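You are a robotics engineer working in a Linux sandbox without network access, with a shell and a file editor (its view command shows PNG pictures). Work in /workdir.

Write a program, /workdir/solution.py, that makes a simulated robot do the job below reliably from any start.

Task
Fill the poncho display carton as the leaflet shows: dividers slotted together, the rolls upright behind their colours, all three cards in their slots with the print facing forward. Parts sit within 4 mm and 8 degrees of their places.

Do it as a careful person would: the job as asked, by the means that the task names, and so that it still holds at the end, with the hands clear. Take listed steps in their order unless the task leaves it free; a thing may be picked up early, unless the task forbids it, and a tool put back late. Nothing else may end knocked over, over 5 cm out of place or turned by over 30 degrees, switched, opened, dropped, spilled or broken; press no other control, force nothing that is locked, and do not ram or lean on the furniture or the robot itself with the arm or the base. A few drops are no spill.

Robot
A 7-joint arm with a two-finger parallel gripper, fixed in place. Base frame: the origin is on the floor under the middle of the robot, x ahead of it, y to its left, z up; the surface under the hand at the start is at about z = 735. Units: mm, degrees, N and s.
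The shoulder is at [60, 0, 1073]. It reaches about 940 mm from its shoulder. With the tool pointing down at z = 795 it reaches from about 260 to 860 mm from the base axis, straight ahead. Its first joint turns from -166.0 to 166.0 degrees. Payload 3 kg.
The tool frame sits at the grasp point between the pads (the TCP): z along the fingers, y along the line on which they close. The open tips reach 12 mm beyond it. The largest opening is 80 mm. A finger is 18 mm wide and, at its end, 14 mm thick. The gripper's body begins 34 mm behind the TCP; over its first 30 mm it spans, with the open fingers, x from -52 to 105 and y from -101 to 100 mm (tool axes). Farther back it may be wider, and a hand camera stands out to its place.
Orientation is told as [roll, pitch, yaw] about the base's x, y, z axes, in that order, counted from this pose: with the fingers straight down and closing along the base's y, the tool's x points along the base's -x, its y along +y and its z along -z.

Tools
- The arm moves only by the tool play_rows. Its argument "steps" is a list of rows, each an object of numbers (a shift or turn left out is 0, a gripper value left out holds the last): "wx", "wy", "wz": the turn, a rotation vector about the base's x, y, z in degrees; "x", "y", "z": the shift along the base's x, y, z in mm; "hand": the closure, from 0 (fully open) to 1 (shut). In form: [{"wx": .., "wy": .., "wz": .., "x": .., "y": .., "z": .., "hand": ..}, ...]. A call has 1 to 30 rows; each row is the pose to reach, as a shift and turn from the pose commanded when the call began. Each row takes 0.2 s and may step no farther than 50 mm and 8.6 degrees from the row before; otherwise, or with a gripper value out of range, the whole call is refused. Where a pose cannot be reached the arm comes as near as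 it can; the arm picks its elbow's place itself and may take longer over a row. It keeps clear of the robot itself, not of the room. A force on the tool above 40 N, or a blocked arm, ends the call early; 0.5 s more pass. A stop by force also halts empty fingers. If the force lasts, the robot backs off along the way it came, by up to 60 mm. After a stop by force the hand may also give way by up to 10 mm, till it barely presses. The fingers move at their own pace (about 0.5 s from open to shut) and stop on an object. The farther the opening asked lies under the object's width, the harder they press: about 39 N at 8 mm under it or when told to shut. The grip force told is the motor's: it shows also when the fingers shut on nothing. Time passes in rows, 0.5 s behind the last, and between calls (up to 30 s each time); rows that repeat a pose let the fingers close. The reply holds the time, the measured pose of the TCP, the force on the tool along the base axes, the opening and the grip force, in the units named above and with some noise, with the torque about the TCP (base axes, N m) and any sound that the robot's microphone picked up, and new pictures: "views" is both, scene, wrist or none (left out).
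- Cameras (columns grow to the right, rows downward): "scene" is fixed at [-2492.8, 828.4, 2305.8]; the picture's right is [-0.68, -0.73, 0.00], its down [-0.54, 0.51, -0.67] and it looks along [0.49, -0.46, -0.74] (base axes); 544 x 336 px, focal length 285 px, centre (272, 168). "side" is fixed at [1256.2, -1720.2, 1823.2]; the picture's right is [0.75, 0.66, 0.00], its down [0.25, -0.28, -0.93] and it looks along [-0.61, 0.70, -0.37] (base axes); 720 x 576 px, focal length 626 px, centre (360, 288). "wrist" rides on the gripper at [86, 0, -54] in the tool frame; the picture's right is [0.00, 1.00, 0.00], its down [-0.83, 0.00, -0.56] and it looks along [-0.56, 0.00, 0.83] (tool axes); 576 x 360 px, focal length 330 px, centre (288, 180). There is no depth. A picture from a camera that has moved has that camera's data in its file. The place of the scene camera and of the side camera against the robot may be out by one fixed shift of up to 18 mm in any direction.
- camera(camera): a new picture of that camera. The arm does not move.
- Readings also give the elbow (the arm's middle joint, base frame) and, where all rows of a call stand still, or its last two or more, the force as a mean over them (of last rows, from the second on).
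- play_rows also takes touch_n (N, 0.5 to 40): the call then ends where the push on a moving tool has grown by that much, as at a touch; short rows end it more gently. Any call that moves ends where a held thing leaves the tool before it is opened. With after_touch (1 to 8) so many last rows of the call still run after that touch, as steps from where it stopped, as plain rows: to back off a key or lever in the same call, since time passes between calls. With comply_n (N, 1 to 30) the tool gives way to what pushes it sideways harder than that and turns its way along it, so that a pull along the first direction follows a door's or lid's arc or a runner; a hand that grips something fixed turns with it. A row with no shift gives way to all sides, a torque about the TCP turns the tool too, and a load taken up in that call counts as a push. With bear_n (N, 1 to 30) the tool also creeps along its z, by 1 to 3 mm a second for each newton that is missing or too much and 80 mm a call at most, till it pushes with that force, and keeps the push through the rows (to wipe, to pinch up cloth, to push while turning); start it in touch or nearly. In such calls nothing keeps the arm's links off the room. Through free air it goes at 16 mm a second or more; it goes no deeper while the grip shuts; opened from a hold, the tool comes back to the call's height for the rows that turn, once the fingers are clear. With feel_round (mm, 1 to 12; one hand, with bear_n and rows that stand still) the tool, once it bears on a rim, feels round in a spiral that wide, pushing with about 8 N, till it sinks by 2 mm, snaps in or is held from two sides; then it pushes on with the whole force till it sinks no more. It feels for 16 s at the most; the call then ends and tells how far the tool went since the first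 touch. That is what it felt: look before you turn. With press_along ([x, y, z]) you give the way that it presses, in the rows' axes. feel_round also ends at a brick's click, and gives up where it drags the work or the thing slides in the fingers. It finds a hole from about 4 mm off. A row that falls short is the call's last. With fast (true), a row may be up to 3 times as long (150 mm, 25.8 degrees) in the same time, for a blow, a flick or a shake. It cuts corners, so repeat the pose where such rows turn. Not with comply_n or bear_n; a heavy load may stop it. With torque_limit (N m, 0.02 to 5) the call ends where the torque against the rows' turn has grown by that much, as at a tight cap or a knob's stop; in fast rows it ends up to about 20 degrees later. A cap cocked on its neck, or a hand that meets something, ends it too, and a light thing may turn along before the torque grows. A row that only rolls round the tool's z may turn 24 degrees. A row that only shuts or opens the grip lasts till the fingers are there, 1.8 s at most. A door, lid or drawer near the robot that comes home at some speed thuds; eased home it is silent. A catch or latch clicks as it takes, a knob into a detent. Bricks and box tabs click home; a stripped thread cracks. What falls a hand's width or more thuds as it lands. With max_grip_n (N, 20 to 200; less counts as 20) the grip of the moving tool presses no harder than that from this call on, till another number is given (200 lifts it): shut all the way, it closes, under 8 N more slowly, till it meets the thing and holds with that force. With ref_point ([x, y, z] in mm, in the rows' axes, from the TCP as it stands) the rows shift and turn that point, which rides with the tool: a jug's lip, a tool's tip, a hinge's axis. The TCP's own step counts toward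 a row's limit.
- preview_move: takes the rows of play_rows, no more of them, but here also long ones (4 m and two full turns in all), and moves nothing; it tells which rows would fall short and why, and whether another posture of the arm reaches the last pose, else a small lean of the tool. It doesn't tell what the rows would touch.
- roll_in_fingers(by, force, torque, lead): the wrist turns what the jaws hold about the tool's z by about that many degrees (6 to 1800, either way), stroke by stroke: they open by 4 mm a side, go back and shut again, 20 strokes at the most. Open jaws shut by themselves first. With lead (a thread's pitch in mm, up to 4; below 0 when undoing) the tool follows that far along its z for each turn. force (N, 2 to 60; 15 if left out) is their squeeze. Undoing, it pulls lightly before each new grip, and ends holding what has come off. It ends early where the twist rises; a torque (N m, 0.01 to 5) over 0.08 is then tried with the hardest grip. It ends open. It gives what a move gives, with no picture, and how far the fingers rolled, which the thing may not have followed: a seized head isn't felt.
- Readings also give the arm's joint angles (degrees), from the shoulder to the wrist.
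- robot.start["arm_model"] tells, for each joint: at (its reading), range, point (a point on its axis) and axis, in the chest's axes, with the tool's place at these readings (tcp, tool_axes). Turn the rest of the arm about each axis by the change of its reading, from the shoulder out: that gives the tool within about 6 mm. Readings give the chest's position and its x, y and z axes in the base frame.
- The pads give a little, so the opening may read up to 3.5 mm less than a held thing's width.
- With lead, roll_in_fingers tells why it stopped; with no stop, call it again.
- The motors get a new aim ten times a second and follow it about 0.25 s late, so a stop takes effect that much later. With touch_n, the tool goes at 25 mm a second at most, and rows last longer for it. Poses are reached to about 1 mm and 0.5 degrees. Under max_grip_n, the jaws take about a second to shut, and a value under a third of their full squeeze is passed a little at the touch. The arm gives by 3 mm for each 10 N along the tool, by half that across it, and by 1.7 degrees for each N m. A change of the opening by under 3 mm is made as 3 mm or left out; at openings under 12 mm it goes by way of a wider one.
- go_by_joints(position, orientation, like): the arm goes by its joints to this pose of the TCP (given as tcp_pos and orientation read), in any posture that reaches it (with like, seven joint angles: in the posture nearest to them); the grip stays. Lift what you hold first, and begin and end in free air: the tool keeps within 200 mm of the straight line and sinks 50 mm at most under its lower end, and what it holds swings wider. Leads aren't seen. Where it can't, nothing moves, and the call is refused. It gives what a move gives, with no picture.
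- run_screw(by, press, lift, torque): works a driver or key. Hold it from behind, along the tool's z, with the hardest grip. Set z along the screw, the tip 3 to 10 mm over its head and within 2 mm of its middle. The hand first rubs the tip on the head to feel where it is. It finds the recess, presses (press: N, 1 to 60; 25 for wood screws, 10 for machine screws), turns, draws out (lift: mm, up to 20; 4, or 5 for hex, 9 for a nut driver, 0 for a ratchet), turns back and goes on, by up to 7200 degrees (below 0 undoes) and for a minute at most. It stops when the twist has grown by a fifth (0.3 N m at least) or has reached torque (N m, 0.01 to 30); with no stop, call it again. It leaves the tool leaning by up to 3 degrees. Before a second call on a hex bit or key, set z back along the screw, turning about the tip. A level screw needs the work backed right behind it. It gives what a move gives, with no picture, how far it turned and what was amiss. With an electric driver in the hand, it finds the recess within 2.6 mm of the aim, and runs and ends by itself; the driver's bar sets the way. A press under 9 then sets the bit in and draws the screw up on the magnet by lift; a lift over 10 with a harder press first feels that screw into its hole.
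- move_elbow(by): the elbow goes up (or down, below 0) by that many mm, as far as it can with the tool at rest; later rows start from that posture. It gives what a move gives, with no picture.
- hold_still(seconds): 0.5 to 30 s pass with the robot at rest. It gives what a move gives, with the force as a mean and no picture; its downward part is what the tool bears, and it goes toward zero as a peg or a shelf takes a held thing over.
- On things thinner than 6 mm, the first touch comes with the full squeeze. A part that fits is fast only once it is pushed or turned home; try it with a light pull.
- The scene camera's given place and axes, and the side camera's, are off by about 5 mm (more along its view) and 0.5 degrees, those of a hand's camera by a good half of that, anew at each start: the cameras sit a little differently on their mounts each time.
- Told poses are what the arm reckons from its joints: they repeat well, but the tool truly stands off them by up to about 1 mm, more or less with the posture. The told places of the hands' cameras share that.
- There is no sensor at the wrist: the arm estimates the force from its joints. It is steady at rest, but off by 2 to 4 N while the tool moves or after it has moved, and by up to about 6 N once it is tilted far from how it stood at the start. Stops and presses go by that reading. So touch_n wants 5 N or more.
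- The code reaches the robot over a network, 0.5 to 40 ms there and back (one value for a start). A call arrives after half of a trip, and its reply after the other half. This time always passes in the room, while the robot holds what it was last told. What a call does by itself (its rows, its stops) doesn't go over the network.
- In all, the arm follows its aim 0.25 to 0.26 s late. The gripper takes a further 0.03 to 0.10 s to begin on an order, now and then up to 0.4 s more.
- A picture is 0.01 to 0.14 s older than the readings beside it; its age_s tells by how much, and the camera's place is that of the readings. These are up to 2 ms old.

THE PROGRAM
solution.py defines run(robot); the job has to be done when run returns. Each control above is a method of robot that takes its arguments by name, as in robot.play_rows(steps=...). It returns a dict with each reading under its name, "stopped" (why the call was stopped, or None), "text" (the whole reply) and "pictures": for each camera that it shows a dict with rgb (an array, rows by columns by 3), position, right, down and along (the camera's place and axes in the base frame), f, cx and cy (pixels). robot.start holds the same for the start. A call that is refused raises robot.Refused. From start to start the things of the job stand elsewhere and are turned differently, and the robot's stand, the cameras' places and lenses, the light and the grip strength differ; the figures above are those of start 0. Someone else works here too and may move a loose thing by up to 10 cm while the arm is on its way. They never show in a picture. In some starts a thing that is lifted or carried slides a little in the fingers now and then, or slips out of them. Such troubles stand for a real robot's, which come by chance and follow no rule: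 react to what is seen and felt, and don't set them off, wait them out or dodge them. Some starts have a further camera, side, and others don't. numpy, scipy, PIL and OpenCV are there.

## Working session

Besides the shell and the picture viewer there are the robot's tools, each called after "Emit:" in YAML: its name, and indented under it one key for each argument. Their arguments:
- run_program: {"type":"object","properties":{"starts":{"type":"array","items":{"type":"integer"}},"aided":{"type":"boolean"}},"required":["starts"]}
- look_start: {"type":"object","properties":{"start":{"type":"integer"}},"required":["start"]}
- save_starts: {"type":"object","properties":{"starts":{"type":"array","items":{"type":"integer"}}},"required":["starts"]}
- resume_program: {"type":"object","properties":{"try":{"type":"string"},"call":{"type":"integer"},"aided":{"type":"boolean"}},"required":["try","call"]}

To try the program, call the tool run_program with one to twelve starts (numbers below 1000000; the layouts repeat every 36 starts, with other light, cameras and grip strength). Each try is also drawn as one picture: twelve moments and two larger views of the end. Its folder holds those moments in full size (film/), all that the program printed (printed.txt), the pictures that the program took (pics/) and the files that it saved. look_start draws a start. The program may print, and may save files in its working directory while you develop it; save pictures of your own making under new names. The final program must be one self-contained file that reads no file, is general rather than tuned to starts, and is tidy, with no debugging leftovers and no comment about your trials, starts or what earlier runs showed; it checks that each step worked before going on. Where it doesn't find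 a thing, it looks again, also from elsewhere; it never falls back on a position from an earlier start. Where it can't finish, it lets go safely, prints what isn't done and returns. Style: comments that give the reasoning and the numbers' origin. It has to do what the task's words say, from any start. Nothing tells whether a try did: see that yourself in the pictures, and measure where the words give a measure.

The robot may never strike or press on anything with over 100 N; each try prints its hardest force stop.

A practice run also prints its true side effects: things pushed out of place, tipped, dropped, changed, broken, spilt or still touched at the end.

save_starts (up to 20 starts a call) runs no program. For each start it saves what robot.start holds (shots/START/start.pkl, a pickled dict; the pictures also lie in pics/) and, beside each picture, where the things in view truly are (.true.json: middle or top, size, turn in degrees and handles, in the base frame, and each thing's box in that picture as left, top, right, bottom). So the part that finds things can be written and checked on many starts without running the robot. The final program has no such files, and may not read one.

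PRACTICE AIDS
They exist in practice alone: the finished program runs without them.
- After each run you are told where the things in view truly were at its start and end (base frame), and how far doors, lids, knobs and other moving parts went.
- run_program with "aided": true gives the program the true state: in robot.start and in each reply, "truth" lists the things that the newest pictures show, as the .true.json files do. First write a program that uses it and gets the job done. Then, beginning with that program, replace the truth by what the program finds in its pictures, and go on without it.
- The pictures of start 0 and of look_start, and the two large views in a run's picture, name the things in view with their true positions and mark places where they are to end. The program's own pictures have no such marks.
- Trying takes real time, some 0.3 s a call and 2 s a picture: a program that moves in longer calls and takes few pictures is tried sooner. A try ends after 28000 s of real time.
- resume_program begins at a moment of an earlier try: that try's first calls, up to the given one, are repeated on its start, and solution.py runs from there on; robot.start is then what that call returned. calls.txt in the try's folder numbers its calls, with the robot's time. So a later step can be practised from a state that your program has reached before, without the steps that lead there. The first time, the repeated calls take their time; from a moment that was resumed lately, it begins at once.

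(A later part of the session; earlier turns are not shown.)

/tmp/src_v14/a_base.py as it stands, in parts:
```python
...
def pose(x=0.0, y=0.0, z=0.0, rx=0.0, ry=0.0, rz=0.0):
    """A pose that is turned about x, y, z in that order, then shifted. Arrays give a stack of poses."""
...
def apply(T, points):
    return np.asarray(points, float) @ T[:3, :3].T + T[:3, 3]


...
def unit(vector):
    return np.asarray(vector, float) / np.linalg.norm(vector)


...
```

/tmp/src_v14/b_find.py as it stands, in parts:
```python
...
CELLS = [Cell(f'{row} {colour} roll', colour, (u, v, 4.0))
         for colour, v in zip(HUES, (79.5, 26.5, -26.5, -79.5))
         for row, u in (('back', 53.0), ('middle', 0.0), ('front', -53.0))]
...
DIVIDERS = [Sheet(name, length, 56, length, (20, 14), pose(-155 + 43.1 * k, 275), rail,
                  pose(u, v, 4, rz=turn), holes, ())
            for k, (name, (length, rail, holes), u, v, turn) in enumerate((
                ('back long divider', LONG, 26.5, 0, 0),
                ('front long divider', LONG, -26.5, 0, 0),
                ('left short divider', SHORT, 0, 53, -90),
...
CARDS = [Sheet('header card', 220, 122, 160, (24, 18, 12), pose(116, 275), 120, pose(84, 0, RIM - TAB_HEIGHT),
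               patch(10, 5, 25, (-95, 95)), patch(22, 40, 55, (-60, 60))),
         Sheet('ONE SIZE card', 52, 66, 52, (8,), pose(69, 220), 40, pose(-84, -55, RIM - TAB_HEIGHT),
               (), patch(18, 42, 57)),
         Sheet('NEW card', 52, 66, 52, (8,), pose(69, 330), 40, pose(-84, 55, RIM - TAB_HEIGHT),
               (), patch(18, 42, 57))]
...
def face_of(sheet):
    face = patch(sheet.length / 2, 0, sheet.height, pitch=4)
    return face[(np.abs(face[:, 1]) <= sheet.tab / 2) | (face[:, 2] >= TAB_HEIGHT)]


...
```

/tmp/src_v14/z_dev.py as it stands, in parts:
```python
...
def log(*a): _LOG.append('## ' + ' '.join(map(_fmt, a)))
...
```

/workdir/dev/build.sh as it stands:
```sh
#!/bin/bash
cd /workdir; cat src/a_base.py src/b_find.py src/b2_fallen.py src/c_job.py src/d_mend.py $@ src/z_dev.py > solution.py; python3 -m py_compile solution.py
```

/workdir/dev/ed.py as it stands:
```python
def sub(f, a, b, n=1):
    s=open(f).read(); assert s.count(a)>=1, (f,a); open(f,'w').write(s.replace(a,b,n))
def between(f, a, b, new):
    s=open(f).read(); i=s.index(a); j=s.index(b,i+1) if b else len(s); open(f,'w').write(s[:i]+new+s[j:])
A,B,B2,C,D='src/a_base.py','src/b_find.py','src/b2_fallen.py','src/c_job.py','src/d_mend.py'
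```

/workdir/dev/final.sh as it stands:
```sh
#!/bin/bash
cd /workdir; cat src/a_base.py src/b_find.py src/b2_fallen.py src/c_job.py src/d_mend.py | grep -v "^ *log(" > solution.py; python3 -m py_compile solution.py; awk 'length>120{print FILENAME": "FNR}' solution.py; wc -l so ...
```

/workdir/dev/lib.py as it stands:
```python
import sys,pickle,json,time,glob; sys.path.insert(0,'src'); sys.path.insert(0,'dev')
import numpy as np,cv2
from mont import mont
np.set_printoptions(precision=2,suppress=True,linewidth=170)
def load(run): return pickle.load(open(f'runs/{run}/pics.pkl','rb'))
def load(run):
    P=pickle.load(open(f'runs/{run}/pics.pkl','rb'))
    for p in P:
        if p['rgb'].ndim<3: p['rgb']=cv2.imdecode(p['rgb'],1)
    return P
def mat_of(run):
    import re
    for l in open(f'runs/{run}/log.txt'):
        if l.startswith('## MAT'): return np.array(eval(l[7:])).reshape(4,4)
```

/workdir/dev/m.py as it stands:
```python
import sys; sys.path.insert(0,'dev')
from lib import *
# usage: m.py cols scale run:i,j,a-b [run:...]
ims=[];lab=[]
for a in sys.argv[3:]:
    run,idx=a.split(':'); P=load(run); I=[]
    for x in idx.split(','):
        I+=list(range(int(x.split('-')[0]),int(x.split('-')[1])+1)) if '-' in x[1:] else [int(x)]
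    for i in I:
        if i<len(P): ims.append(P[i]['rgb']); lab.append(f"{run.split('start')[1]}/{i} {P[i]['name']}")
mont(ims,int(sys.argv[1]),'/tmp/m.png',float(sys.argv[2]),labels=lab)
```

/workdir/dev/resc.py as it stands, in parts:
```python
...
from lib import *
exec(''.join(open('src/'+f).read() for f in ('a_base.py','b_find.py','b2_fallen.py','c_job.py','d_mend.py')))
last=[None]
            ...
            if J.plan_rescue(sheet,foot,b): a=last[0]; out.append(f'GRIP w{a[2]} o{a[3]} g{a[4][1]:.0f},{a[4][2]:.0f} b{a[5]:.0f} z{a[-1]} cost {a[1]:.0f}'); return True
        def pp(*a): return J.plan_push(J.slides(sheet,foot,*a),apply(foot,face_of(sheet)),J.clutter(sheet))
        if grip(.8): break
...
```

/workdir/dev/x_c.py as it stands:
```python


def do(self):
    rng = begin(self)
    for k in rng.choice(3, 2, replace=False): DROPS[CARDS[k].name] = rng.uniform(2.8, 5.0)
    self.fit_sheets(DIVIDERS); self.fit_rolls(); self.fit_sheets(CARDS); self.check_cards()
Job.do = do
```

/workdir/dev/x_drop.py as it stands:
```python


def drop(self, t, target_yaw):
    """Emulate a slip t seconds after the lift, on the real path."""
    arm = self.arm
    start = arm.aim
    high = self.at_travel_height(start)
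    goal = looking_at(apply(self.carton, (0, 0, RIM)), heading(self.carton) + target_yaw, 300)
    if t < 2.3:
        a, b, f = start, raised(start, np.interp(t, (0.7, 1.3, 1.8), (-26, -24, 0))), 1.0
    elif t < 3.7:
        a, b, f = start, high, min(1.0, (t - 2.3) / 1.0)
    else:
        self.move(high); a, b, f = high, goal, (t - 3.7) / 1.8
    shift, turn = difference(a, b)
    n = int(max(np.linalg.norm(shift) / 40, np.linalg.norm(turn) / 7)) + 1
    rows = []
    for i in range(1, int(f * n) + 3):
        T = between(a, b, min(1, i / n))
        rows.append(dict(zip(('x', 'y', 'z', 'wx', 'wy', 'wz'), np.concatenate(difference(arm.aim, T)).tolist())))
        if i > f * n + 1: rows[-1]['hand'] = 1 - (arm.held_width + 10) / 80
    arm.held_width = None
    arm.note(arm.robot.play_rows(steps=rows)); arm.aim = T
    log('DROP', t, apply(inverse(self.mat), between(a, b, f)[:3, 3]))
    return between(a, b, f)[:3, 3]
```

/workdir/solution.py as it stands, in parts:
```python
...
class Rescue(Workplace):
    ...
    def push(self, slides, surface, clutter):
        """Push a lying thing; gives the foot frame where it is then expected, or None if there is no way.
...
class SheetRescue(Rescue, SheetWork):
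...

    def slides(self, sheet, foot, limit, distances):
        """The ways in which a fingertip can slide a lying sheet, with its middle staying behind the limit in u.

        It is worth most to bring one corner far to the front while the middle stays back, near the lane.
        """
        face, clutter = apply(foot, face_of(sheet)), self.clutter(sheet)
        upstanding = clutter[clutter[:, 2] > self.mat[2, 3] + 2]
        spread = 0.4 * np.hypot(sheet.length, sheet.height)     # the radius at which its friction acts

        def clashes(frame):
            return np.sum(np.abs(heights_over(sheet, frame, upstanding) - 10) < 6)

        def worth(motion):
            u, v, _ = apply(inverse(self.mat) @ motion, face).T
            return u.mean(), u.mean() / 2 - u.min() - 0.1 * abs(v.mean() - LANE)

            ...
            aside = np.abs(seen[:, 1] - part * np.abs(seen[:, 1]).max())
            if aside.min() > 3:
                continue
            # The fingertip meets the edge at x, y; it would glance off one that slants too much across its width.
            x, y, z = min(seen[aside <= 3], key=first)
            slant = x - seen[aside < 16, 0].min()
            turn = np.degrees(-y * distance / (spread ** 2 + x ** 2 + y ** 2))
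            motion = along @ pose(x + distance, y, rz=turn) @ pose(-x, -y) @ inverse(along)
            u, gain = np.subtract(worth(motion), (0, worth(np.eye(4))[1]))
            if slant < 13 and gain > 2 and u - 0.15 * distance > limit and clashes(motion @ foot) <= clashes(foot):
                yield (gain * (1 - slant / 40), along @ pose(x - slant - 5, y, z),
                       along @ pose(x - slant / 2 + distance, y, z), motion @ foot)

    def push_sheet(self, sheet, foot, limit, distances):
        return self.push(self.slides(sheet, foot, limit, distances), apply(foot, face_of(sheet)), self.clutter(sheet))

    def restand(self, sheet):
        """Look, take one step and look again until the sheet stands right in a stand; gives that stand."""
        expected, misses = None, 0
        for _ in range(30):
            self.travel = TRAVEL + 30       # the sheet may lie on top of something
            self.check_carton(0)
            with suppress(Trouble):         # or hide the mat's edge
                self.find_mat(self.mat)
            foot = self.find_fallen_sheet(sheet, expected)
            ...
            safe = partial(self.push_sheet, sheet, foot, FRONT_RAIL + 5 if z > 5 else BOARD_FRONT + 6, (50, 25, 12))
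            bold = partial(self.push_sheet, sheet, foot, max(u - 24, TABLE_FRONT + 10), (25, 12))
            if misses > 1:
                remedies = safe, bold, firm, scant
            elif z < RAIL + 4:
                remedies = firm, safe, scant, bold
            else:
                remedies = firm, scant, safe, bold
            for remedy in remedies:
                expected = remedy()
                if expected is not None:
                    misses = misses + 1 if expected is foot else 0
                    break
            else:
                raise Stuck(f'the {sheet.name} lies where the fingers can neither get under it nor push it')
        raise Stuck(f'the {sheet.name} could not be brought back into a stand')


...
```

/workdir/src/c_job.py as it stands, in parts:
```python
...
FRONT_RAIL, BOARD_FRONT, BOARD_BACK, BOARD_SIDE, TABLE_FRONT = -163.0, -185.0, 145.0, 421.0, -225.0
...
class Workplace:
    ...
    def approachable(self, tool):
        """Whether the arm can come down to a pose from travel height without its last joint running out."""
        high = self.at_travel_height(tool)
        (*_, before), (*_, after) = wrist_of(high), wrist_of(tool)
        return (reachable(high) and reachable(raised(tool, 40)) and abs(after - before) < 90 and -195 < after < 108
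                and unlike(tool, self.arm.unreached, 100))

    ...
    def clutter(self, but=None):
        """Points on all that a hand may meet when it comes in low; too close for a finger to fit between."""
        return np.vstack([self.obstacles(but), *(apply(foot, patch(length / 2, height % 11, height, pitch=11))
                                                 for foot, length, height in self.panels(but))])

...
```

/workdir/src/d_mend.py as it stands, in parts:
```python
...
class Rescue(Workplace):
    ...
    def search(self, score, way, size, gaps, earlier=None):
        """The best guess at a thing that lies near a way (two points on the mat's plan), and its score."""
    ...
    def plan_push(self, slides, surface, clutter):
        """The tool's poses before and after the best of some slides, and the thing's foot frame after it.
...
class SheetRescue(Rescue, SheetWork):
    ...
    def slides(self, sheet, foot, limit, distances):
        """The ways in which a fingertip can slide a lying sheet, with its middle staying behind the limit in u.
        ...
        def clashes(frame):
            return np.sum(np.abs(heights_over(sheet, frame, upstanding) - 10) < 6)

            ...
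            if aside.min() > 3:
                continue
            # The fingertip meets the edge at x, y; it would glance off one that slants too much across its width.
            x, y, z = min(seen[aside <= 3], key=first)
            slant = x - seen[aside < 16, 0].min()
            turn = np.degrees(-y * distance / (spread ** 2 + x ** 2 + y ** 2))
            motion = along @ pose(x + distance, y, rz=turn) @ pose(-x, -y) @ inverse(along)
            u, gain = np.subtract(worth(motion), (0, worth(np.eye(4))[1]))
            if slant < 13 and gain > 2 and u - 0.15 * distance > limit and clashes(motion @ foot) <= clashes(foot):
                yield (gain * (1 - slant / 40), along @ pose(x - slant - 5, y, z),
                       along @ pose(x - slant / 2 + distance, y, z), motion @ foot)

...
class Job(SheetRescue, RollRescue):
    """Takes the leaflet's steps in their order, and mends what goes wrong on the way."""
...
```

```bash
cd /workdir; (timeout 570 python3 dev/resc.py 0 2 3 4 8 10 11 12 13 23 24 25 26 28 29 30 31 32 33 > /tmp/r1.txt &  timeout 570 python3 dev/rollp.py > /tmp/r2.txt; wait); cut -c1-330 /tmp/r1.txt; cut -c1-200 /tmp/r2.txt
```

```text
0 567 back long divider (-143,273,0°) >-15,-55> (-144,227,6°) >-15,-55> (-144,183,13°) >-26,-15> (-153,171,20°) >-12,-12> (-156,163,23°) >6,21> (-155,174,24°) GRIP w45 o30 g102,58 b47 z[ 0.7  -0.07 -0.71] cost -5 24
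2 667 right short divider (-88,144,-77°) >-56,-0> (-136,138,-72°) >-31,0> (-161,138,-72°) GRIP w55 o56 g-69,44 b93 z[ 0.42 -0.39 -0.82] cost -48 9
3 617 left short divider (-96,184,-34°) >-55,15> (-134,198,-50°) >-22,-22> (-154,185,-53°) >5,-20> (-155,177,-57°) RISK >-22,-22> (-175,165,-62°) GRIP w15 o80 g-69,44 b93 z[ 0.69 -0.69 -0.23] cost -89 19
4 717 left short divider (-171,75,-30°) >-16,59> (-167,110,-46°) >-21,21> (-174,122,-56°) GRIP w45 o42 g-69,44 b90 z[ 0.4  -0.59 -0.71] cost -68 8
8 567 middle short divider (-135,20,0°) >-43,-43> (-149,-11,16°) >-48,-28> (-167,-34,34°) >-21,-21> (-173,-48,43°) >-15,-26> (-175,-64,51°) >0,35> (-175,-39,52°) RISK >-34,-9> (-195,-46,60°) GRIP w30 o80 g72,8 b81 z[ 0.22 -0.84 -0.5 ] cost -7 45
10 667 ONE SIZE card (-40,160,-37°) >-55,0> (-90,159,-36°) >-55,0> (-140,158,-34°) >-30,0> (-165,157,-33°) >-15,9> (-175,163,-33°) RISK >-26,15> (-193,178,-40°) GRIP w55 o36 g-18,68 b47 z[ 0.57 -0.1  -0.82] cost -3 20
11 667 header card (-40,270,-6°) >-56,0> (-83,278,-14°) >-57,-0> (-125,285,-23°) >-48,28> (-146,305,-36°) GRIP w0 o16 g-102,110 b90 z[ 0.81 -0.58  0.  ] cost -115 13
12 567 NEW card (-60,320,-11°) >-48,-28> (-104,296,-14°) >-39,-39> (-143,271,-28°) >-8,-30> (-152,251,-39°) >-5,-19> (-155,239,-38°) GRIP w55 o36 g-18,68 b48 z[ 0.53 -0.23 -0.82] cost -9 14
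13 567 front long divider (-116,157,0°) >-51,-29> (-136,130,12°) >-31,-0> (-149,130,20°) >-17,-5> (-155,127,23°) GRIP w55 o36 g102,58 b47 z[ 0.55 -0.02 -0.83] cost 6 24
23 567 left short divider (-182,179,45°) GRIP w0 o16 g-65,8 b90 z[ 0.71 -0.71  0.  ] cost -78 1
24 667 NEW card (-1,164,0°) >-55,0> (-48,157,12°) >-57,0> (-93,149,29°) >-57,-0> (-143,149,29°) >-30,-8> (-167,143,28°) >-13,13> (-177,149,32°) RISK >-22,22> (-195,166,34°) GRIP w55 o56 g-18,5 b81 z[ 0.56 -0.11 -0.82] cost 48 20
25 667 ONE SIZE card (150,165,3°) GRIP w55 o36 g28,8 b47 z[ 0.51 -0.52 -0.68] cost 38 4
26 667 NEW card (-1,164,1°) RISK STUCK 55
28 715 NEW card (-1,164,1°) >-55,0> (-48,157,14°) >-57,0> (-92,149,32°) >-56,-0> (-142,149,31°) >-31,0> (-167,150,30°) >-13,13> (-176,156,35°) RISK >-22,22> (-195,168,45°) GRIP w55 o56 g-21,58 b77 z[ 0.55 -0.15 -0.82] cost 13 23
29 667 NEW card (-3,151,0°) >-55,15> (-38,150,29°) >-57,-0> (-88,150,30°) >-56,0> (-138,152,27°) >-54,-15> (-170,133,54°) >0,55> (-171,182,56°) >-19,5> (-177,186,47°) RISK >-21,-21> (-196,176,36°) GRIP w55 o56 g-18,5 b81 z[ 0.57 -0.09 -0.82] cost 48 26
30 667 NEW card (-28,163,6°) >-56,0> (-67,152,30°) >-56,0> (-117,154,27°) >-55,-15> (-165,141,28°) >-8,30> (-174,161,38°) RISK >-22,22> (-192,179,39°) GRIP w55 o36 g-28,8 b48 z[ 0.57 -0.06 -0.82] cost 84 21
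31 567 NEW card (-28,163,6°) >-56,-0> (-67,152,30°) >-56,0> (-117,154,27°) >-57,0> (-167,155,25°) >-13,13> (-176,161,30°) RISK >-22,22> (-195,172,40°) GRIP w55 o36 g-28,8 b47 z[ 0.54 -0.2  -0.82] cost 38 21
32 667 NEW card (30,151,0°) >-55,15> (-5,150,29°) >-59,16> (-49,152,49°) >-58,-0> (-99,151,51°) >-53,-14> (-148,140,49°) >-26,-15> (-170,132,42°) >-12,12> (-176,141,37°) RISK >-22,22> (-194,159,37°) GRIP w55 o56 g-18,-2 b41 z[ 0.53 -0.22 -0.82] cost 104 33
33 667 NEW card (60,165,0°) >-55,-0> (13,158,12°) >-57,-0> (-32,150,29°) >-57,0> (-82,150,29°) >-57,-0> (-132,150,29°) >-40,40> (-168,185,30°) >-15,-9> (-177,177,33°) RISK >-22,22> (-196,190,43°) GRIP w55 o56 g-21,8 b77 z[ 0.55 -0.17 -0.82] cost 6 24
0 615 [1. 0. 0.] [  13. -156.   23.] >-0,-55 z57> [  13. -206.   23.] RAISE 90 78.0 True 62 [-0.    0.15 -0.99] 11
1 615 [1. 0. 0.] [  13. -139.   23.] >-105,-0 z47> [ -87. -139.   23.] RAISE 110 14 True 62 [ 0.34 -0.02 -0.94] 15
2 715 [-1.  0.  0.] [  13. -139.   23.] >-105,-0 z47> [ -87. -139.   23.] RAISE 65 78.0 False 62 [ 0.42 -0.02 -0.91] 12
3 642 [ 0.86 -0.1  -0.5 ] [-19. -76.  81.] RAISE 110 30 True 62 [-0.18 -0.   -0.98] 10
4 642 [ 0.98  0.1  -0.2 ] [-18. -89.  81.] >10,-104 z114> [  -8. -189.   81.] RAISE 65 85 False 62 [-0.57 -0.23 -0.79] 17
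5 642 [-0.1 -1.   0. ] [135.  68.  23.] STUCK 8
6 667 [0. 0. 1.] [-53. -80.  54.] RAISE 0 78.0 False 62 [ 0.  0. -1.] 0
7 667 [0. 0. 1.] [  0. -27.  54.] RAISE 0 85 False 62 [ 0.  0. -1.] 0
8 667 [ 0.  0. -1.] [  0. -27.  54.] STUCK 1
9 567 [0. 1. 0.] [-115.    0.   23.] >-0,-205 z47> [-115. -200.   23.] RAISE 90 78.0 False 62 [ 0.16 -0.   -0.99] 12
10 715 [0. 1. 0.] [-115.   -0.   23.] >-0,-205 z47> [-115. -200.   23.] RAISE 90 78.0 False 62 [ 0.16 -0.   -0.99] 12
11 567 [1. 0. 0.] [-140. -250.   23.] RAISE 45 78.0 False 62 [-0.71 -0.01 -0.71] 0
12 567 [-1.  0.  0.] [-140. -250.   23.] RAISE 65 78.0 False 62 [ 0.42 -0.02 -0.91] 0
13 715 [-1.  0.  0.] [ 100. -350.   23.] RAISE 65 78.0 False 62 [ 0.42 -0.02 -0.91] 0
14 715 [1. 0. 0.] [ 100. -350.   23.] RAISE 90 14 True 62 [-0.   -0.19 -0.98] 1
15 715 [ 0. -1.  0.] [ 100. -350.   23.] RAISE 90 14 True 62 [ 0.16  0.   -0.99] 1
16 715 [0. 1. 0.] [  -0. -170.   23.] RAISE 90 48 True 62 [-0.01 -0.   -1.  ] 1
17 615 [ 0. -1.  0.] [   0. -170.   23.] RAISE 45 78.0 False 62 [-0.01  0.71 -0.71] 0
18 615 [ 0. -1.  0.] [-202. -200.   12.] RAISE 45 78.0 False 62 [ 0.12  0.71 -0.7 ] 0
19 615 [ 0. -1.  0.] [ 140. -250.   23.] RAISE 65 78.0 False 62 [-0.01  0.42 -0.91] 0
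20 642 [ 0.86 -0.1  -0.5 ] [-19. -76.  81.] RAISE 90 62 True 62 [-0.51 -0.14 -0.85] 1
21 642 [ 0.86 -0.1  -0.5 ] [-19. -76.  81.] RAISE 90 30 True 62 [-0.48  0.21 -0.85] 1
22 642 [ 0.86 -0.1  -0.5 ] [-19. -76.  81.] STUCK 1
23 642 [-0.67  0.74  0.08] [ 166. -249.   18.] >-22,-20 z54> [ 147. -266.   18.] RAISE 45 78.0 False 62 [ 0.42 -0.49 -0.76] 10
24 642 [-0.72  0.7   0.02] [ 173. -248.   14.] >-56,-57 z51> [ 121. -302.   14.] RAISE 90 30 True 62 [-0.03 -0.   -1.  ] 11
25 642 [0. 1. 0.] [ 170. -300.   12.] >-55,-0 z49> [ 120. -300.   12.] RAISE 90 85 False 62 [-0.18 -0.   -0.98] 22
26 715 [0. 1. 0.] [ 170. -300.   12.] STUCK 29
27 615 [1. 0. 0.] [   0. -450.   12.] RAISE 90 78.0 True 62 [-0.    0.15 -0.99] 0
28 715 [-1.  0.  0.] [   0. -450.   12.] RAISE 75 78.0 False 62 [ 0.26  0.15 -0.95] 0
```

```bash
cd /workdir; cat dev/x_rec.py dev/x_b.py; rm -rf /tmp/src_v15; cp -r src /tmp/src_v15; dev/build.sh dev/x_drop.py dev/x_rec.py dev/x_c.py
```

```text
_take_sheet, _take_roll, _recover = Job.take_sheet, Job.take_roll, Job.recover
DROPS = {}


def take_sheet(self, sheet, foot):
    grip, side = _take_sheet(self, sheet, foot)
    if sheet.name in DROPS:
        log('DROPPING', sheet.name)
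        drop(self, DROPS.pop(sheet.name), wrap(side + heading(sheet.seat), 45))
        raise Lost('forced drop')
    return grip, side


def take_roll(self, colour):
    lean = _take_roll(self, colour)
    t = DROPS[colour].pop() if DROPS.get(colour) else None
    if t:
        log('DROPPING', colour)
        drop(self, t, 45)
        raise Lost('forced drop')
    return lean


def recover(self, trouble):
    if 'forced' in str(trouble): self.mishaps = 8
    _recover(self, trouble)


Job.take_sheet, Job.take_roll, Job.recover = take_sheet, take_roll, recover


def begin(self):
    self.calibrate(); self.learn_tints(self.find_mat(self.carton)); self.survey_rolls()
    log('MAT', list(map(float, self.mat.ravel())))
    return np.random.default_rng(int(self.arm.robot.start['pictures']['wrist']['rgb'].sum()))


def do(self):
    rng = begin(self)
    for colour in rng.choice(list(HUES), 2, replace=False): DROPS[str(colour)] = [rng.uniform(2.3, 5.2)] + [None] * rng.integers(3)
    for card in CARDS[1:]: DROPS[card.name] = rng.uniform(2.3, 4.7)
    self.fit_sheets(DIVIDERS)
    try: self.fit_rolls()
    except Trouble as t: log('ROLLS FAILED', t); self.mishaps = 0
    for card in CARDS:
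        try: self.fit_sheets([card])
        except Trouble as t: log('CARD FAILED', t); self.mishaps = 0; self.empty_hand()
    filled = self.rolls_in_carton()
    log('FINAL', len(filled))
    self.look_at(self.carton, (0, 0, RIM), 0, 330)
Job.do = do
```

Emit:
run_program:
  starts: [160,163,164,167]
  aided: true

```text
start 160: the program ran to its end; ended at 1935 s after 858 calls; force stops 0; side effects: none; picture: runs/035_start160/film.png
truly, at the start (base frame, mm): long divider middle [237.0, 555.0, 774.0], turned -45.0 degrees; long divider middle [267.0, 585.0, 774.0], turned -45.0 degrees; short divider middle [298.0, 616.0, 774.0], turned -45.0 degrees; short divider middle [328.0, 646.0, 774.0], turned -45.0 degrees; short divider middle [359.0, 677.0, 774.0], turned -45.0 degrees; yellow poncho roll middle [690.0, 119.0, 796.0], turned -36.0 degrees; yellow poncho roll middle [748.0, 293.0, 796.0], turned -51.0 degrees; yellow poncho roll middle [583.0, 249.0, 796.0], turned -43.0 degrees; red poncho roll middle [748.0, 177.0, 796.0], turned -35.0 degrees; red poncho roll middle [806.0, 351.0, 796.0], turned -50.0 degrees; red poncho roll middle [632.0, 293.0, 796.0], turned -69.0 degrees; blue poncho roll middle [806.0, 235.0, 796.0], turned -34.0 degrees; blue poncho roll middle [634.0, 168.0, 796.0], turned 45.0 degrees; blue poncho roll middle [690.0, 351.0, 796.0], turned -68.0 degrees; green poncho roll middle [880.0, 294.0, 796.0], turned -47.0 degrees; green poncho roll middle [690.0, 235.0, 796.0], turned -52.0 degrees
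truly, at the end (base frame, mm): long divider middle [561.0, 488.0, 778.0], turned -45.0 degrees; long divider middle [524.0, 451.0, 778.0], turned -45.0 degrees; short divider middle [505.0, 507.0, 778.0], turned -135.0 degrees; short divider middle [543.0, 469.0, 778.0], turned -135.0 degrees; short divider middle [580.0, 432.0, 778.0], turned -135.0 degrees; yellow poncho roll middle [486.0, 526.0, 800.0], turned -34.0 degrees; yellow poncho roll middle [448.0, 489.0, 800.0], turned -51.0 degrees; yellow poncho roll middle [523.0, 564.0, 800.0], turned -43.0 degrees; red poncho roll middle [486.0, 451.0, 800.0], turned 101.0 degrees; red poncho roll middle [523.0, 488.0, 800.0], turned -174.0 degrees; red poncho roll middle [561.0, 526.0, 800.0], turned -69.0 degrees; blue poncho roll middle [524.0, 413.0, 800.0], turned -34.0 degrees; blue poncho roll middle [598.0, 489.0, 800.0], turned 45.0 degrees; blue poncho roll middle [561.0, 451.0, 800.0], turned -68.0 degrees; green poncho roll middle [560.0, 377.0, 800.0], turned -49.0 degrees; green poncho roll middle [637.0, 450.0, 800.0], turned -52.0 degrees
Stopped: the ONE SIZE card lies where the fingers can neither get under it nor push it.
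Not done: ONE SIZE card, NEW card.

start 163: the program ran to its end; ended at 2196 s after 1004 calls; force stops 0; side effects: none; picture: runs/035_start163/film.png
truly, at the start (base frame, mm): long divider middle [166.0, 626.0, 774.0], turned -45.0 degrees; long divider middle [197.0, 656.0, 774.0], turned -45.0 degrees; short divider middle [227.0, 687.0, 774.0], turned -45.0 degrees; short divider middle [257.0, 717.0, 774.0], turned -45.0 degrees; short divider middle [288.0, 747.0, 774.0], turned -45.0 degrees; yellow poncho roll middle [619.0, 189.0, 796.0], turned -36.0 degrees; yellow poncho roll middle [677.0, 363.0, 796.0], turned -51.0 degrees; yellow poncho roll middle [503.0, 305.0, 796.0], turned -70.0 degrees; red poncho roll middle [677.0, 247.0, 796.0], turned -35.0 degrees; red poncho roll middle [735.0, 421.0, 796.0], turned -50.0 degrees; red poncho roll middle [561.0, 363.0, 796.0], turned -69.0 degrees; blue poncho roll middle [735.0, 305.0, 796.0], turned -34.0 degrees; blue poncho roll middle [561.0, 247.0, 796.0], turned -53.0 degrees; blue poncho roll middle [619.0, 421.0, 796.0], turned -68.0 degrees; green poncho roll middle [807.0, 375.0, 796.0], turned -33.0 degrees; green poncho roll middle [619.0, 305.0, 796.0], turned -52.0 degrees
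truly, at the end (base frame, mm): long divider middle [488.0, 556.0, 778.0], turned -45.0 degrees; long divider middle [451.0, 519.0, 778.0], turned -45.0 degrees; short divider middle [432.0, 575.0, 778.0], turned -135.0 degrees; short divider middle [469.0, 537.0, 778.0], turned -135.0 degrees; short divider middle [507.0, 500.0, 778.0], turned -135.0 degrees; yellow poncho roll middle [413.0, 593.0, 800.0], turned -35.0 degrees; yellow poncho roll middle [375.0, 557.0, 800.0], turned -49.0 degrees; yellow poncho roll middle [449.0, 631.0, 800.0], turned -70.0 degrees; red poncho roll middle [450.0, 556.0, 800.0], turned -34.0 degrees; red poncho roll middle [413.0, 518.0, 800.0], turned -50.0 degrees; red poncho roll middle [487.0, 594.0, 800.0], turned -69.0 degrees; blue poncho roll middle [451.0, 480.0, 800.0], turned -33.0 degrees; blue poncho roll middle [525.0, 557.0, 800.0], turned -53.0 degrees; blue poncho roll middle [487.0, 519.0, 800.0], turned -69.0 degrees; green poncho roll middle [491.0, 446.0, 800.0], turned -34.0 degrees; green poncho roll middle [563.0, 519.0, 800.0], turned -52.0 degrees
The carton is filled.

start 164: the program ran to its end; ended at 1578 s after 770 calls; force stops 0; side effects: none; picture: runs/035_start164/film.png
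truly, at the start (base frame, mm): long divider middle [60.0, 590.0, 774.0], turned -45.0 degrees; long divider middle [91.0, 621.0, 774.0], turned -45.0 degrees; short divider middle [121.0, 651.0, 774.0], turned -45.0 degrees; short divider middle [151.0, 682.0, 774.0], turned -45.0 degrees; short divider middle [182.0, 712.0, 774.0], turned -45.0 degrees; yellow poncho roll middle [511.0, 141.0, 796.0], turned 24.0 degrees; yellow poncho roll middle [571.0, 328.0, 796.0], turned -51.0 degrees; yellow poncho roll middle [397.0, 270.0, 796.0], turned -70.0 degrees; red poncho roll middle [571.0, 212.0, 796.0], turned -35.0 degrees; red poncho roll middle [629.0, 386.0, 796.0], turned -50.0 degrees; red poncho roll middle [455.0, 328.0, 796.0], turned -69.0 degrees; blue poncho roll middle [641.0, 273.0, 796.0], turned 58.0 degrees; blue poncho roll middle [455.0, 212.0, 796.0], turned -53.0 degrees; blue poncho roll middle [513.0, 386.0, 796.0], turned -68.0 degrees; green poncho roll middle [687.0, 328.0, 796.0], turned -33.0 degrees; green poncho roll middle [513.0, 270.0, 796.0], turned -52.0 degrees
truly, at the end (base frame, mm): long divider middle [383.0, 523.0, 778.0], turned -45.0 degrees; long divider middle [346.0, 486.0, 778.0], turned -45.0 degrees; short divider middle [327.0, 542.0, 778.0], turned -135.0 degrees; short divider middle [364.0, 504.0, 778.0], turned -135.0 degrees; short divider middle [402.0, 467.0, 778.0], turned -135.0 degrees; yellow poncho roll middle [309.0, 560.0, 800.0], turned 24.0 degrees; yellow poncho roll middle [271.0, 524.0, 800.0], turned -51.0 degrees; yellow poncho roll middle [346.0, 598.0, 800.0], turned -70.0 degrees; red poncho roll middle [346.0, 522.0, 800.0], turned -35.0 degrees; red poncho roll middle [308.0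, 485.0, 800.0], turned -50.0 degrees; red poncho roll middle [383.0, 561.0, 800.0], turned -69.0 degrees; blue poncho roll middle [345.0, 448.0, 800.0], turned 57.0 degrees; blue poncho roll middle [421.0, 523.0, 800.0], turned -86.0 degrees; blue poncho roll middle [383.0, 485.0, 800.0], turned -68.0 degrees; green poncho roll middle [386.0, 411.0, 800.0], turned -38.0 degrees; green poncho roll middle [457.0, 486.0, 800.0], turned -52.0 degrees
The carton is filled.

start 167: the program ran to its end; ended at 1242 s after 612 calls; force stops 0; side effects: none; picture: runs/035_start167/film.png
truly, at the start (base frame, mm): long divider middle [-11.0, 590.0, 774.0], turned -45.0 degrees; long divider middle [20.0, 621.0, 774.0], turned -45.0 degrees; short divider middle [50.0, 651.0, 774.0], turned -45.0 degrees; short divider middle [81.0, 682.0, 774.0], turned -45.0 degrees; short divider middle [111.0, 712.0, 774.0], turned -45.0 degrees; yellow poncho roll middle [450.0, 148.0, 796.0], turned 34.0 degrees; yellow poncho roll middle [501.0, 328.0, 796.0], turned -51.0 degrees; yellow poncho roll middle [327.0, 270.0, 796.0], turned -70.0 degrees; red poncho roll middle [501.0, 212.0, 796.0], turned -35.0 degrees; red poncho roll middle [559.0, 386.0, 796.0], turned -50.0 degrees; red poncho roll middle [385.0, 328.0, 796.0], turned -69.0 degrees; blue poncho roll middle [559.0, 270.0, 796.0], turned -34.0 degrees; blue poncho roll middle [385.0, 212.0, 796.0], turned -53.0 degrees; blue poncho roll middle [443.0, 386.0, 796.0], turned -68.0 degrees; green poncho roll middle [617.0, 328.0, 796.0], turned -33.0 degrees; green poncho roll middle [443.0, 270.0, 796.0], turned -52.0 degrees
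truly, at the end (base frame, mm): long divider middle [314.0, 525.0, 778.0], turned -45.0 degrees; long divider middle [276.0, 488.0, 778.0], turned -45.0 degrees; short divider middle [258.0, 544.0, 778.0], turned -135.0 degrees; short divider middle [295.0, 506.0, 778.0], turned -135.0 degrees; short divider middle [332.0, 469.0, 778.0], turned -135.0 degrees; yellow poncho roll middle [239.0, 562.0, 800.0], turned 34.0 degrees; yellow poncho roll middle [202.0, 527.0, 800.0], turned -51.0 degrees; yellow poncho roll middle [277.0, 600.0, 800.0], turned -70.0 degrees; red poncho roll middle [277.0, 525.0, 800.0], turned -35.0 degrees; red poncho roll middle [238.0, 488.0, 800.0], turned -50.0 degrees; red poncho roll middle [314.0, 562.0, 800.0], turned -69.0 degrees; blue poncho roll middle [276.0, 450.0, 800.0], turned -34.0 degrees; blue poncho roll middle [351.0, 524.0, 800.0], turned -54.0 degrees; blue poncho roll middle [313.0, 487.0, 800.0], turned -68.0 degrees; green poncho roll middle [316.0, 413.0, 800.0], turned -34.0 degrees; green poncho roll middle [389.0, 487.0, 800.0], turned -52.0 degrees
The carton is filled.
```

```bash
cd /workdir; python3 dev/rec.py 035 | sed 's/|[-.,0-9]*)/)/g' | cut -c1-1500; grep -n "FOUND" runs/035_start160/log.txt | tail -3; grep -E "## (cal|track)" runs/035_start160/log.txt | sed -n '1p;$p'
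```

```text
035_start160 857 =bl-0 =fl-0 =ls-0 =ms-0 =rs-0 . <156 ['take_roll', 'take_roll'] stopped in row 3: the held thing left the tool; th> T@156[it slipped out of the fingers] . . . <226 ['look_at', 'go'] stopped in row 4: the held thing left the tool; th> T@226[it slipped out of the fingers] F51(-8,-403,22|.7,-.7,0)0.50 F56(-8,-403,22|.7,-.7,0)0.60 set down 0.91 <305 ['go', 'swing'] the held thing left the tool; the commanded pose i> T@305[it slipped out of the fingers] F78(-165,79,22|-.7,.7,0)0.51 F83(-165,79,23|-.7,.7,0)0.60 F83(-8,-403,22|.7,-.7,0)0.50 F88(-8,-403,22|.7,-.7,0)0.60 RAISE@360(35,78) REFUSED set down 0.88 F104(-8,-403,22|.7,-.7,0)0.50 F109(-8,-403,22|.7,-.7,0)0.60 . . . . . set down 0.24 . set down 6.58 . F149(-8,-403,22|.7,-.7,0)0.52 F154(-8,-403,23|.7,-.7,0)0.62 RAISE@620(90,62) set down 0.28 . 
  DROP hc@671 F171(-9,170,64|-.3,-.8,.5)0.76 R@696(w15 o50 g-71,110 b100 z.9,-.5,-.2) L1 L1 S-0:1 F178(-111,278,62|0,1,0)0.58 =hc1 F189(98,279,10|.9,-.2,.3)0.65 F194(98,279,10|-.9,.2,-.3)0.72 P@805(-56,-15) F201(91,281,8|.9,-.5,.2)0.67 P@830(-58,-16) F208(60,273,8|-.4,.9,.1)0.80 T@855[the ONE SIZE card lies where the fingers can neither get un]
035_start163 1004 =bl-0 =fl-0 =ls-0 =ms-0 =rs-0 . . . . . . . <253 ['look_at', 'go'] stopped in row 3: the held thing left the tool; th> T@253[it slipped out of the fingers] . . . <323 ['look_at', 'go'] stopped in row 4: the held thing left the tool; th> T@323[it slipped out of the fingers] . set down 0.33 . 
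  DROP hc@399 F69(-1,208,40|0,-1,.3)0.68 F74(-1,207,41|0,-1,.3)0.73 R@434(w45 o54 g-71,110 b100 z.7,-.2,-.7) L-3 L-3 S2:-4 F81(-113,275,62|0,-1,0)0.54 =hc1 =OS14 
  DROP Nc@553 F95(16,215,12|-1,.2,0)0.86 P@579(-57,-15) F102(-24,225,12|-.9,.4,0)0.73 P@604(-48,-28) F109(-65,200,11|.9,-.4,-.1)0.79 P@629(-39,-39) F116(-81,187,8|1,-.2,0)0.80 P@654(-57,-15) F123(-128,182,1|-1,.1,0)0.78 P@679(-52,-30) short(34,15,1) F130(-141,176,0|-.9,.5,0)0.85 P@705(-58,-0) F137(-165,174,0|.8,-.6,0)0.76 P@730(-16,-4) F144(-175,171,-0|.8,-.6,0)0.79 P@755(-32,8) F151(-200,180,-4|-.8,.6,-.2)0.71 R@780(w55 o36 g-28,8 b48 z.7,-.2,-.7) L2 L2 S2:1 F158(-113,277,23|0,0,1)0.51 P@844(-54,14) short(46,-12,2) F165(-115,278,28|.1,.1,-1)0.53 P@870(-54,14) short(45,-12,-0) F172(-113,277,30|-.1,0,1)0.49 P@896(-54,14) short(46,-12,1) F179(-113,277,28|.1,0,-1)0.50 R@922(w0 o16 g21,33 b86 z0,.7,-.7) L-1 L-1 S-0:3 F186(-112,275,33|0,1,0)0.51 =Nc16
035_start164 770 =bl-0 =fl0 =ls-0 =ms-0 =rs0 . . . . . . <242 ['go', 'swing'] the held thing left the tool; the commanded pose i> T@242[it slipped out of the fingers] F52(22,-78,82|1,.2,.2)0.54 F57(22,-78,83|1,.2,.2)0.58 RAISE@287(35,78) set down 0.81 . . . . . <403 ['look_at', 'go'] stopped in row 3: the held thing left the tool; th> T@403[it slipped out of the fingers] . 
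  DROP hc@444 F91(72,269,52|0,-1,0)0.59 F96(74,269,52|0,1,0)0.66 R@478(w0 o16 g-8,110 b100 z.5,0,-.9) L-1 L-1 S0:-2 F103(-112,274,61|0,1,0)0.67 =hc1 
  DROP OS@568 F115(38,179,25|0,0,1)0.85 F120(38,178,26|0,0,1)0.91 R@604(w0 o16 g-14,46 b100 z.1,-.5,-.9) L1 L1 S1:8 F127(-111,276,26|-.1,-.1,1)0.50 R@653(w0 o16 g-6,61 b86 z0,-.7,-.8) L2 L2 S-0:-0 F134(-112,281,40|0,-1,0)0.48 =OS15 =Nc23
035_start167 612 =bl-0 =fl-0 =ls-0 =ms-0 =rs0 . . . . . . . . . . . . 
  DROP hc@340 F58(26,17,153|0,1,0)0.54 F63(24,17,125|0,1,0)0.56 R@375(w0 o16 g-8,110 b100 z0,0,-1) L4 L4 S0:4 F70(-109,273,61|0,-1,0)0.68 =hc1 =OS15 
  DROP Nc@490 F84(48,233,34|0,-1,0)0.74 F89(48,233,33|0,-1,0)0.79 R@526(w0 o16 g-6,54 b100 z0,0,-1) L-1 L-1 S-1:-1 F96(-112,274,33|0,-1,0)0.55 =Nc16
982:## FOUND [ 98.02 279.02  10.09] [-0.92  0.24 -0.3 ] [ 0.3  -0.04 -0.95] 0.72
1014:## FOUND [ 91.28 281.36   8.42] [ 0.87 -0.45  0.23] [-0.25  0.01  0.97] 0.67
1046:## FOUND [ 60.31 273.18   7.69] [-0.41  0.91  0.05] [-0.2  -0.03 -0.98] 0.80
## cal 8 0.18 [4.11 2.86 2.38] [540.5  469.2  747.02] 44.97
## track 16 [ 0.15 -0.09] 0.04
```

```bash
cd /workdir; cat > /tmp/s.py <<'E'
import glob,re,collections
by=collections.OrderedDict()
for f in sorted(glob.glob('runs/*/log.txt')):
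    r,s=f.split('/')[1].split('_start'); t=open(f).read()
    L=t.split('\n')
    slips=[l for l in L if 'left the tool' in l and not l.startswith('##')]
    grips=[l for l in L if not l.startswith('##') and re.search(r'grasp',l)]
    gs=collections.Counter(re.search(r"max_grip_n': (\d+)",l).group(1) for l in grips if re.search(r"max_grip_n': (\d+)",l))
    by.setdefault(r,[]).append((s,len(slips),len(grips),dict(gs)))
for r,v in by.items():
    print(r,' '.join(f'{s}:{a}/{b}' for s,a,b,_ in v),' total',sum(a for _,a,_,_ in v),'/',sum(b for _,_,b,_ in v), v[0][3])
E
python3 /tmp/s.py
```

```text
010 0:0/0  total 0 / 0 {}
011 0:0/0  total 0 / 0 {}
012 1:0/0 2:0/0 3:0/0 4:0/0 5:1/0 6:0/0  total 1 / 0 {}
013 13:0/18 16:0/18 19:0/19 3:1/19 35:0/20 7:0/16  total 1 / 110 {'40': 6, '25': 12}
014 36:0/20 39:1/21 43:0/21 45:0/22 47:0/20 49:0/20 52:0/23 55:1/4 56:1/17 58:0/20 63:1/5 66:0/20  total 4 / 213 {'40': 8, '25': 12}
015 100:0/6 101:0/4 102:0/8 103:0/5 104:0/8 105:0/4 106:0/6 107:0/6 108:0/6 109:0/7  total 0 / 60 {'40': 4, '25': 2}
016 100:0/2 101:0/2 104:2/2 107:0/2  total 2 / 8 {'40': 2}
017 100:0/3 104:0/1 106:0/1  total 0 / 5 {'40': 3}
018 100:0/3 104:0/1  total 0 / 4 {'40': 3}
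019 110:1/2 111:1/2 112:0/7 113:0/6 114:0/4 115:0/5 116:0/5 117:0/3 118:0/5 119:0/5  total 2 / 44 {'40': 2}
020 120:0/24 121:0/1 122:0/3 123:0/5 124:1/27 125:0/3 126:0/10 127:1/4  total 2 / 77 {'40': 7, '25': 17}
021 128:0/6 129:0/10 130:0/1 131:0/3 132:1/6 133:0/2 134:0/6 135:0/6 136:0/5 137:0/1  total 1 / 46 {'40': 6}
022 6:0/0 7:0/0  total 0 / 0 {}
023 128:1/14 129:0/15 130:0/4 131:0/5 132:0/11 133:2/11 134:0/6 135:0/3 136:0/1 137:0/4  total 3 / 74 {'40': 14}
024 136:0/0  total 0 / 0 {}
025 128:0/11 131:0/16  total 0 / 27 {'40': 11}
026 134:0/0  total 0 / 0 {}
027 137:0/2  total 0 / 2 {'40': 2}
028 128:1/8 130:1/28 131:0/11 132:0/28 133:0/21 134:0/7 135:0/1 136:0/9  total 2 / 113 {'40': 8}
030 133:0/0 134:0/0  total 0 / 0 {}
031 138:0/24 139:2/20 140:0/28 141:0/22 142:0/19 143:0/26 144:1/21 145:0/25  total 3 / 185 {'40': 8, '25': 16}
032 146:3/27 147:1/27 148:0/19 149:0/25 150:2/18 151:0/27 152:0/27 153:0/28  total 6 / 198 {'40': 12, '25': 15}
033 154:0/22 155:0/20 156:0/20 157:2/22 158:3/19 159:2/23  total 7 / 126 {'40': 8, '25': 14}
034 160:0/0 161:3/27 162:0/24 163:1/23 164:1/23 165:2/26 166:6/35 167:0/19  total 13 / 177 {}
035 160:3/28 163:2/28 164:2/28 167:0/24  total 7 / 108 {'40': 8, '25': 20}
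```

```bash
cd /workdir; python3 dev/m.py 3 1 035_start160:166,180,186,192,204,207
```

```text
(no output)
```

View /tmp/m.png

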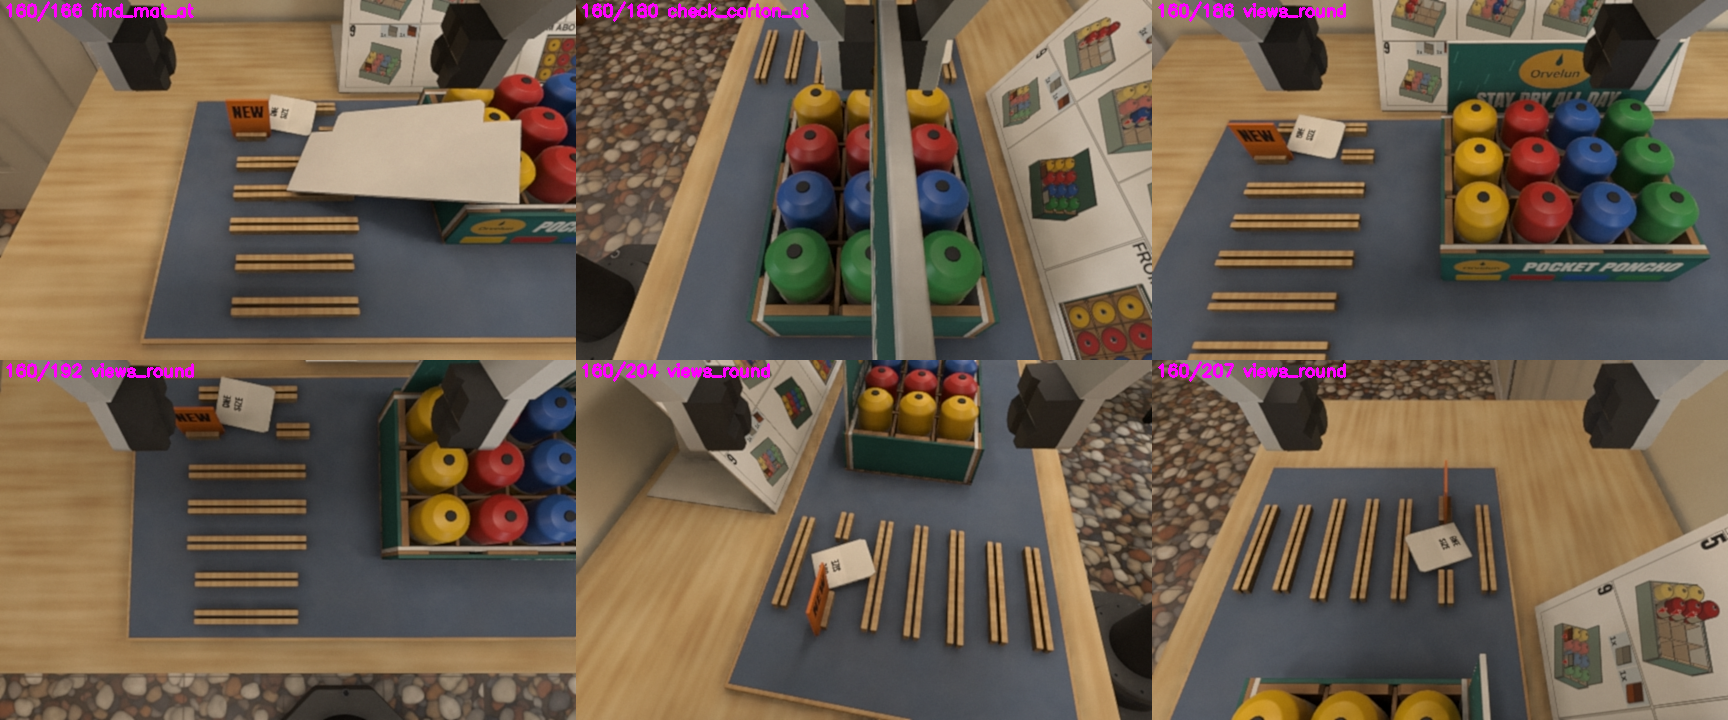

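```bash
cd /workdir; cat > /tmp/d.py <<'E'
import sys,time; sys.path.insert(0,'dev')
from lib import *
src=''.join(open('src/'+f).read() for f in ('a_base.py','b_find.py','b2_fallen.py','c_job.py','d_mend.py'))
src=src.replace("gain > 2 and","gain > -40 and").replace("yield (gain * (1 - slant / 40)","yield ((gain+40) * (1 - slant / 40)").replace("clashes(motion @ foot) <= clashes(foot)","clashes(motion @ foot) <= clashes(foot)+int(sys.argv[1])")
exec(src)
def log(*a): print(*a)
ALL=DIVIDERS+CARDS
cases=[((540,469),6,(60.3,273.2,9),(-.41,.91,.05),(-.2,-.03,-.98))]
for r,k,c,y,x in cases:
    M=pose(*r,746,rz=45)
    J=Job.__new__(Job); J.mat=J.carton=M; J.travel=260; J.fallen=[]; J.tried=[]; J.arm=type('A',(),{'unreached':[]}); J.done=[o.name for o in ALL[:k]]+([c.name for c in CELLS] if k>4 else [])
    J.rolls=[]
    x=unit(x); y=unit(np.array(y)-x*(x@y)); z=np.cross(x,y)
    T=pose(*c); T[:3,:3]=np.c_[x,y,z]; sheet=ALL[k]
    foot=M@T@pose(z=-sheet.height/2)
    S=list(J.slides(sheet,foot,BOARD_FRONT+6,(25,12))); cl=J.clutter(sheet); surf=apply(foot,face_of(sheet))
    print(len(S),len(cl)); t=time.time()
    print(J.plan_push(S,surf,cl) is not None, time.time()-t)
E
python3 /tmp/d.py 0; python3 /tmp/d.py 3
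```

```text
79 5346
PUSH 38.004650686715976 -4.5 [ 10.78 299.75  28.86] [ 0.  0. -1.] [-0.5   0.87  0.  ] [  8.5  -14.72   0.  ] [ 39.8  250.73] [-0.52  0.85  0.06]
True 1.7617993354797363
182 5346
PUSH 38.004650686715976 -4.5 [ 10.78 299.75  28.86] [ 0.  0. -1.] [-0.5   0.87  0.  ] [  8.5  -14.72   0.  ] [ 39.8  250.73] [-0.52  0.85  0.06]
True 3.0169756412506104
```

```bash
cd /workdir; cat > /tmp/e.py <<'E'
exec(open('dev/ed.py').read())
sub(D,'def slides(self, sheet, foot, limit, distances):','def slides(self, sheet, foot, limit, distances, setback):')
sub(D,'''        It is worth most to bring one corner far to the front while the middle stays back, near the lane.
''','''        It is worth most to bring one corner far to the front while the middle stays back, near the lane.
        `setback` is how much of that worth a slide may lose.
''')
sub(D,'''            u, gain = np.subtract(worth(motion), (0, worth(np.eye(4))[1]))
''','''            u, gain = np.subtract(worth(motion), (0, worth(np.eye(4))[1] - setback))
''')
between(D,'    def push_sheet','    def restand','''    def push_sheet(self, sheet, foot, limit, distances, setback=0):
        slides = self.slides(sheet, foot, limit, distances, setback)
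        return self.push(slides, apply(foot, face_of(sheet)), self.clutter(sheet))

''')
sub(D,'''            for remedy in remedies:
''','''            # If nothing else goes, a push in any direction may still free it.
            for remedy in (*remedies, partial(bold, setback=40)):
''')
E
python3 /tmp/e.py; sed -i 's/J.slides(sheet,foot,\*a)/J.slides(sheet,foot,*a,0)/' dev/resc.py; python3 dev/resc.py 23 11 | cut -c1-200; dev/final.sh; python3 dev/names.py | grep -v "unused local"; cp solution.py /tmp/final_v16.py; rm -rf /tmp/src_v16; cp -r src /tmp/src_v16
```

```text
11 667 header card (-40,270,-6°) >-56,0> (-83,278,-14°) >-57,-0> (-125,285,-23°) >-48,28> (-146,305,-36°) GRIP w0 o16 g-102,110 b90 z[ 0.81 -0.58  0.  ] cost -115 13
23 567 left short divider (-182,179,45°) GRIP w0 o16 g-65,8 b90 z[ 0.71 -0.71  0.  ] cost -78 1
1919 solution.py
unused globals {'run', 'Cell'}
unused methods set()
unused attrs set()
```

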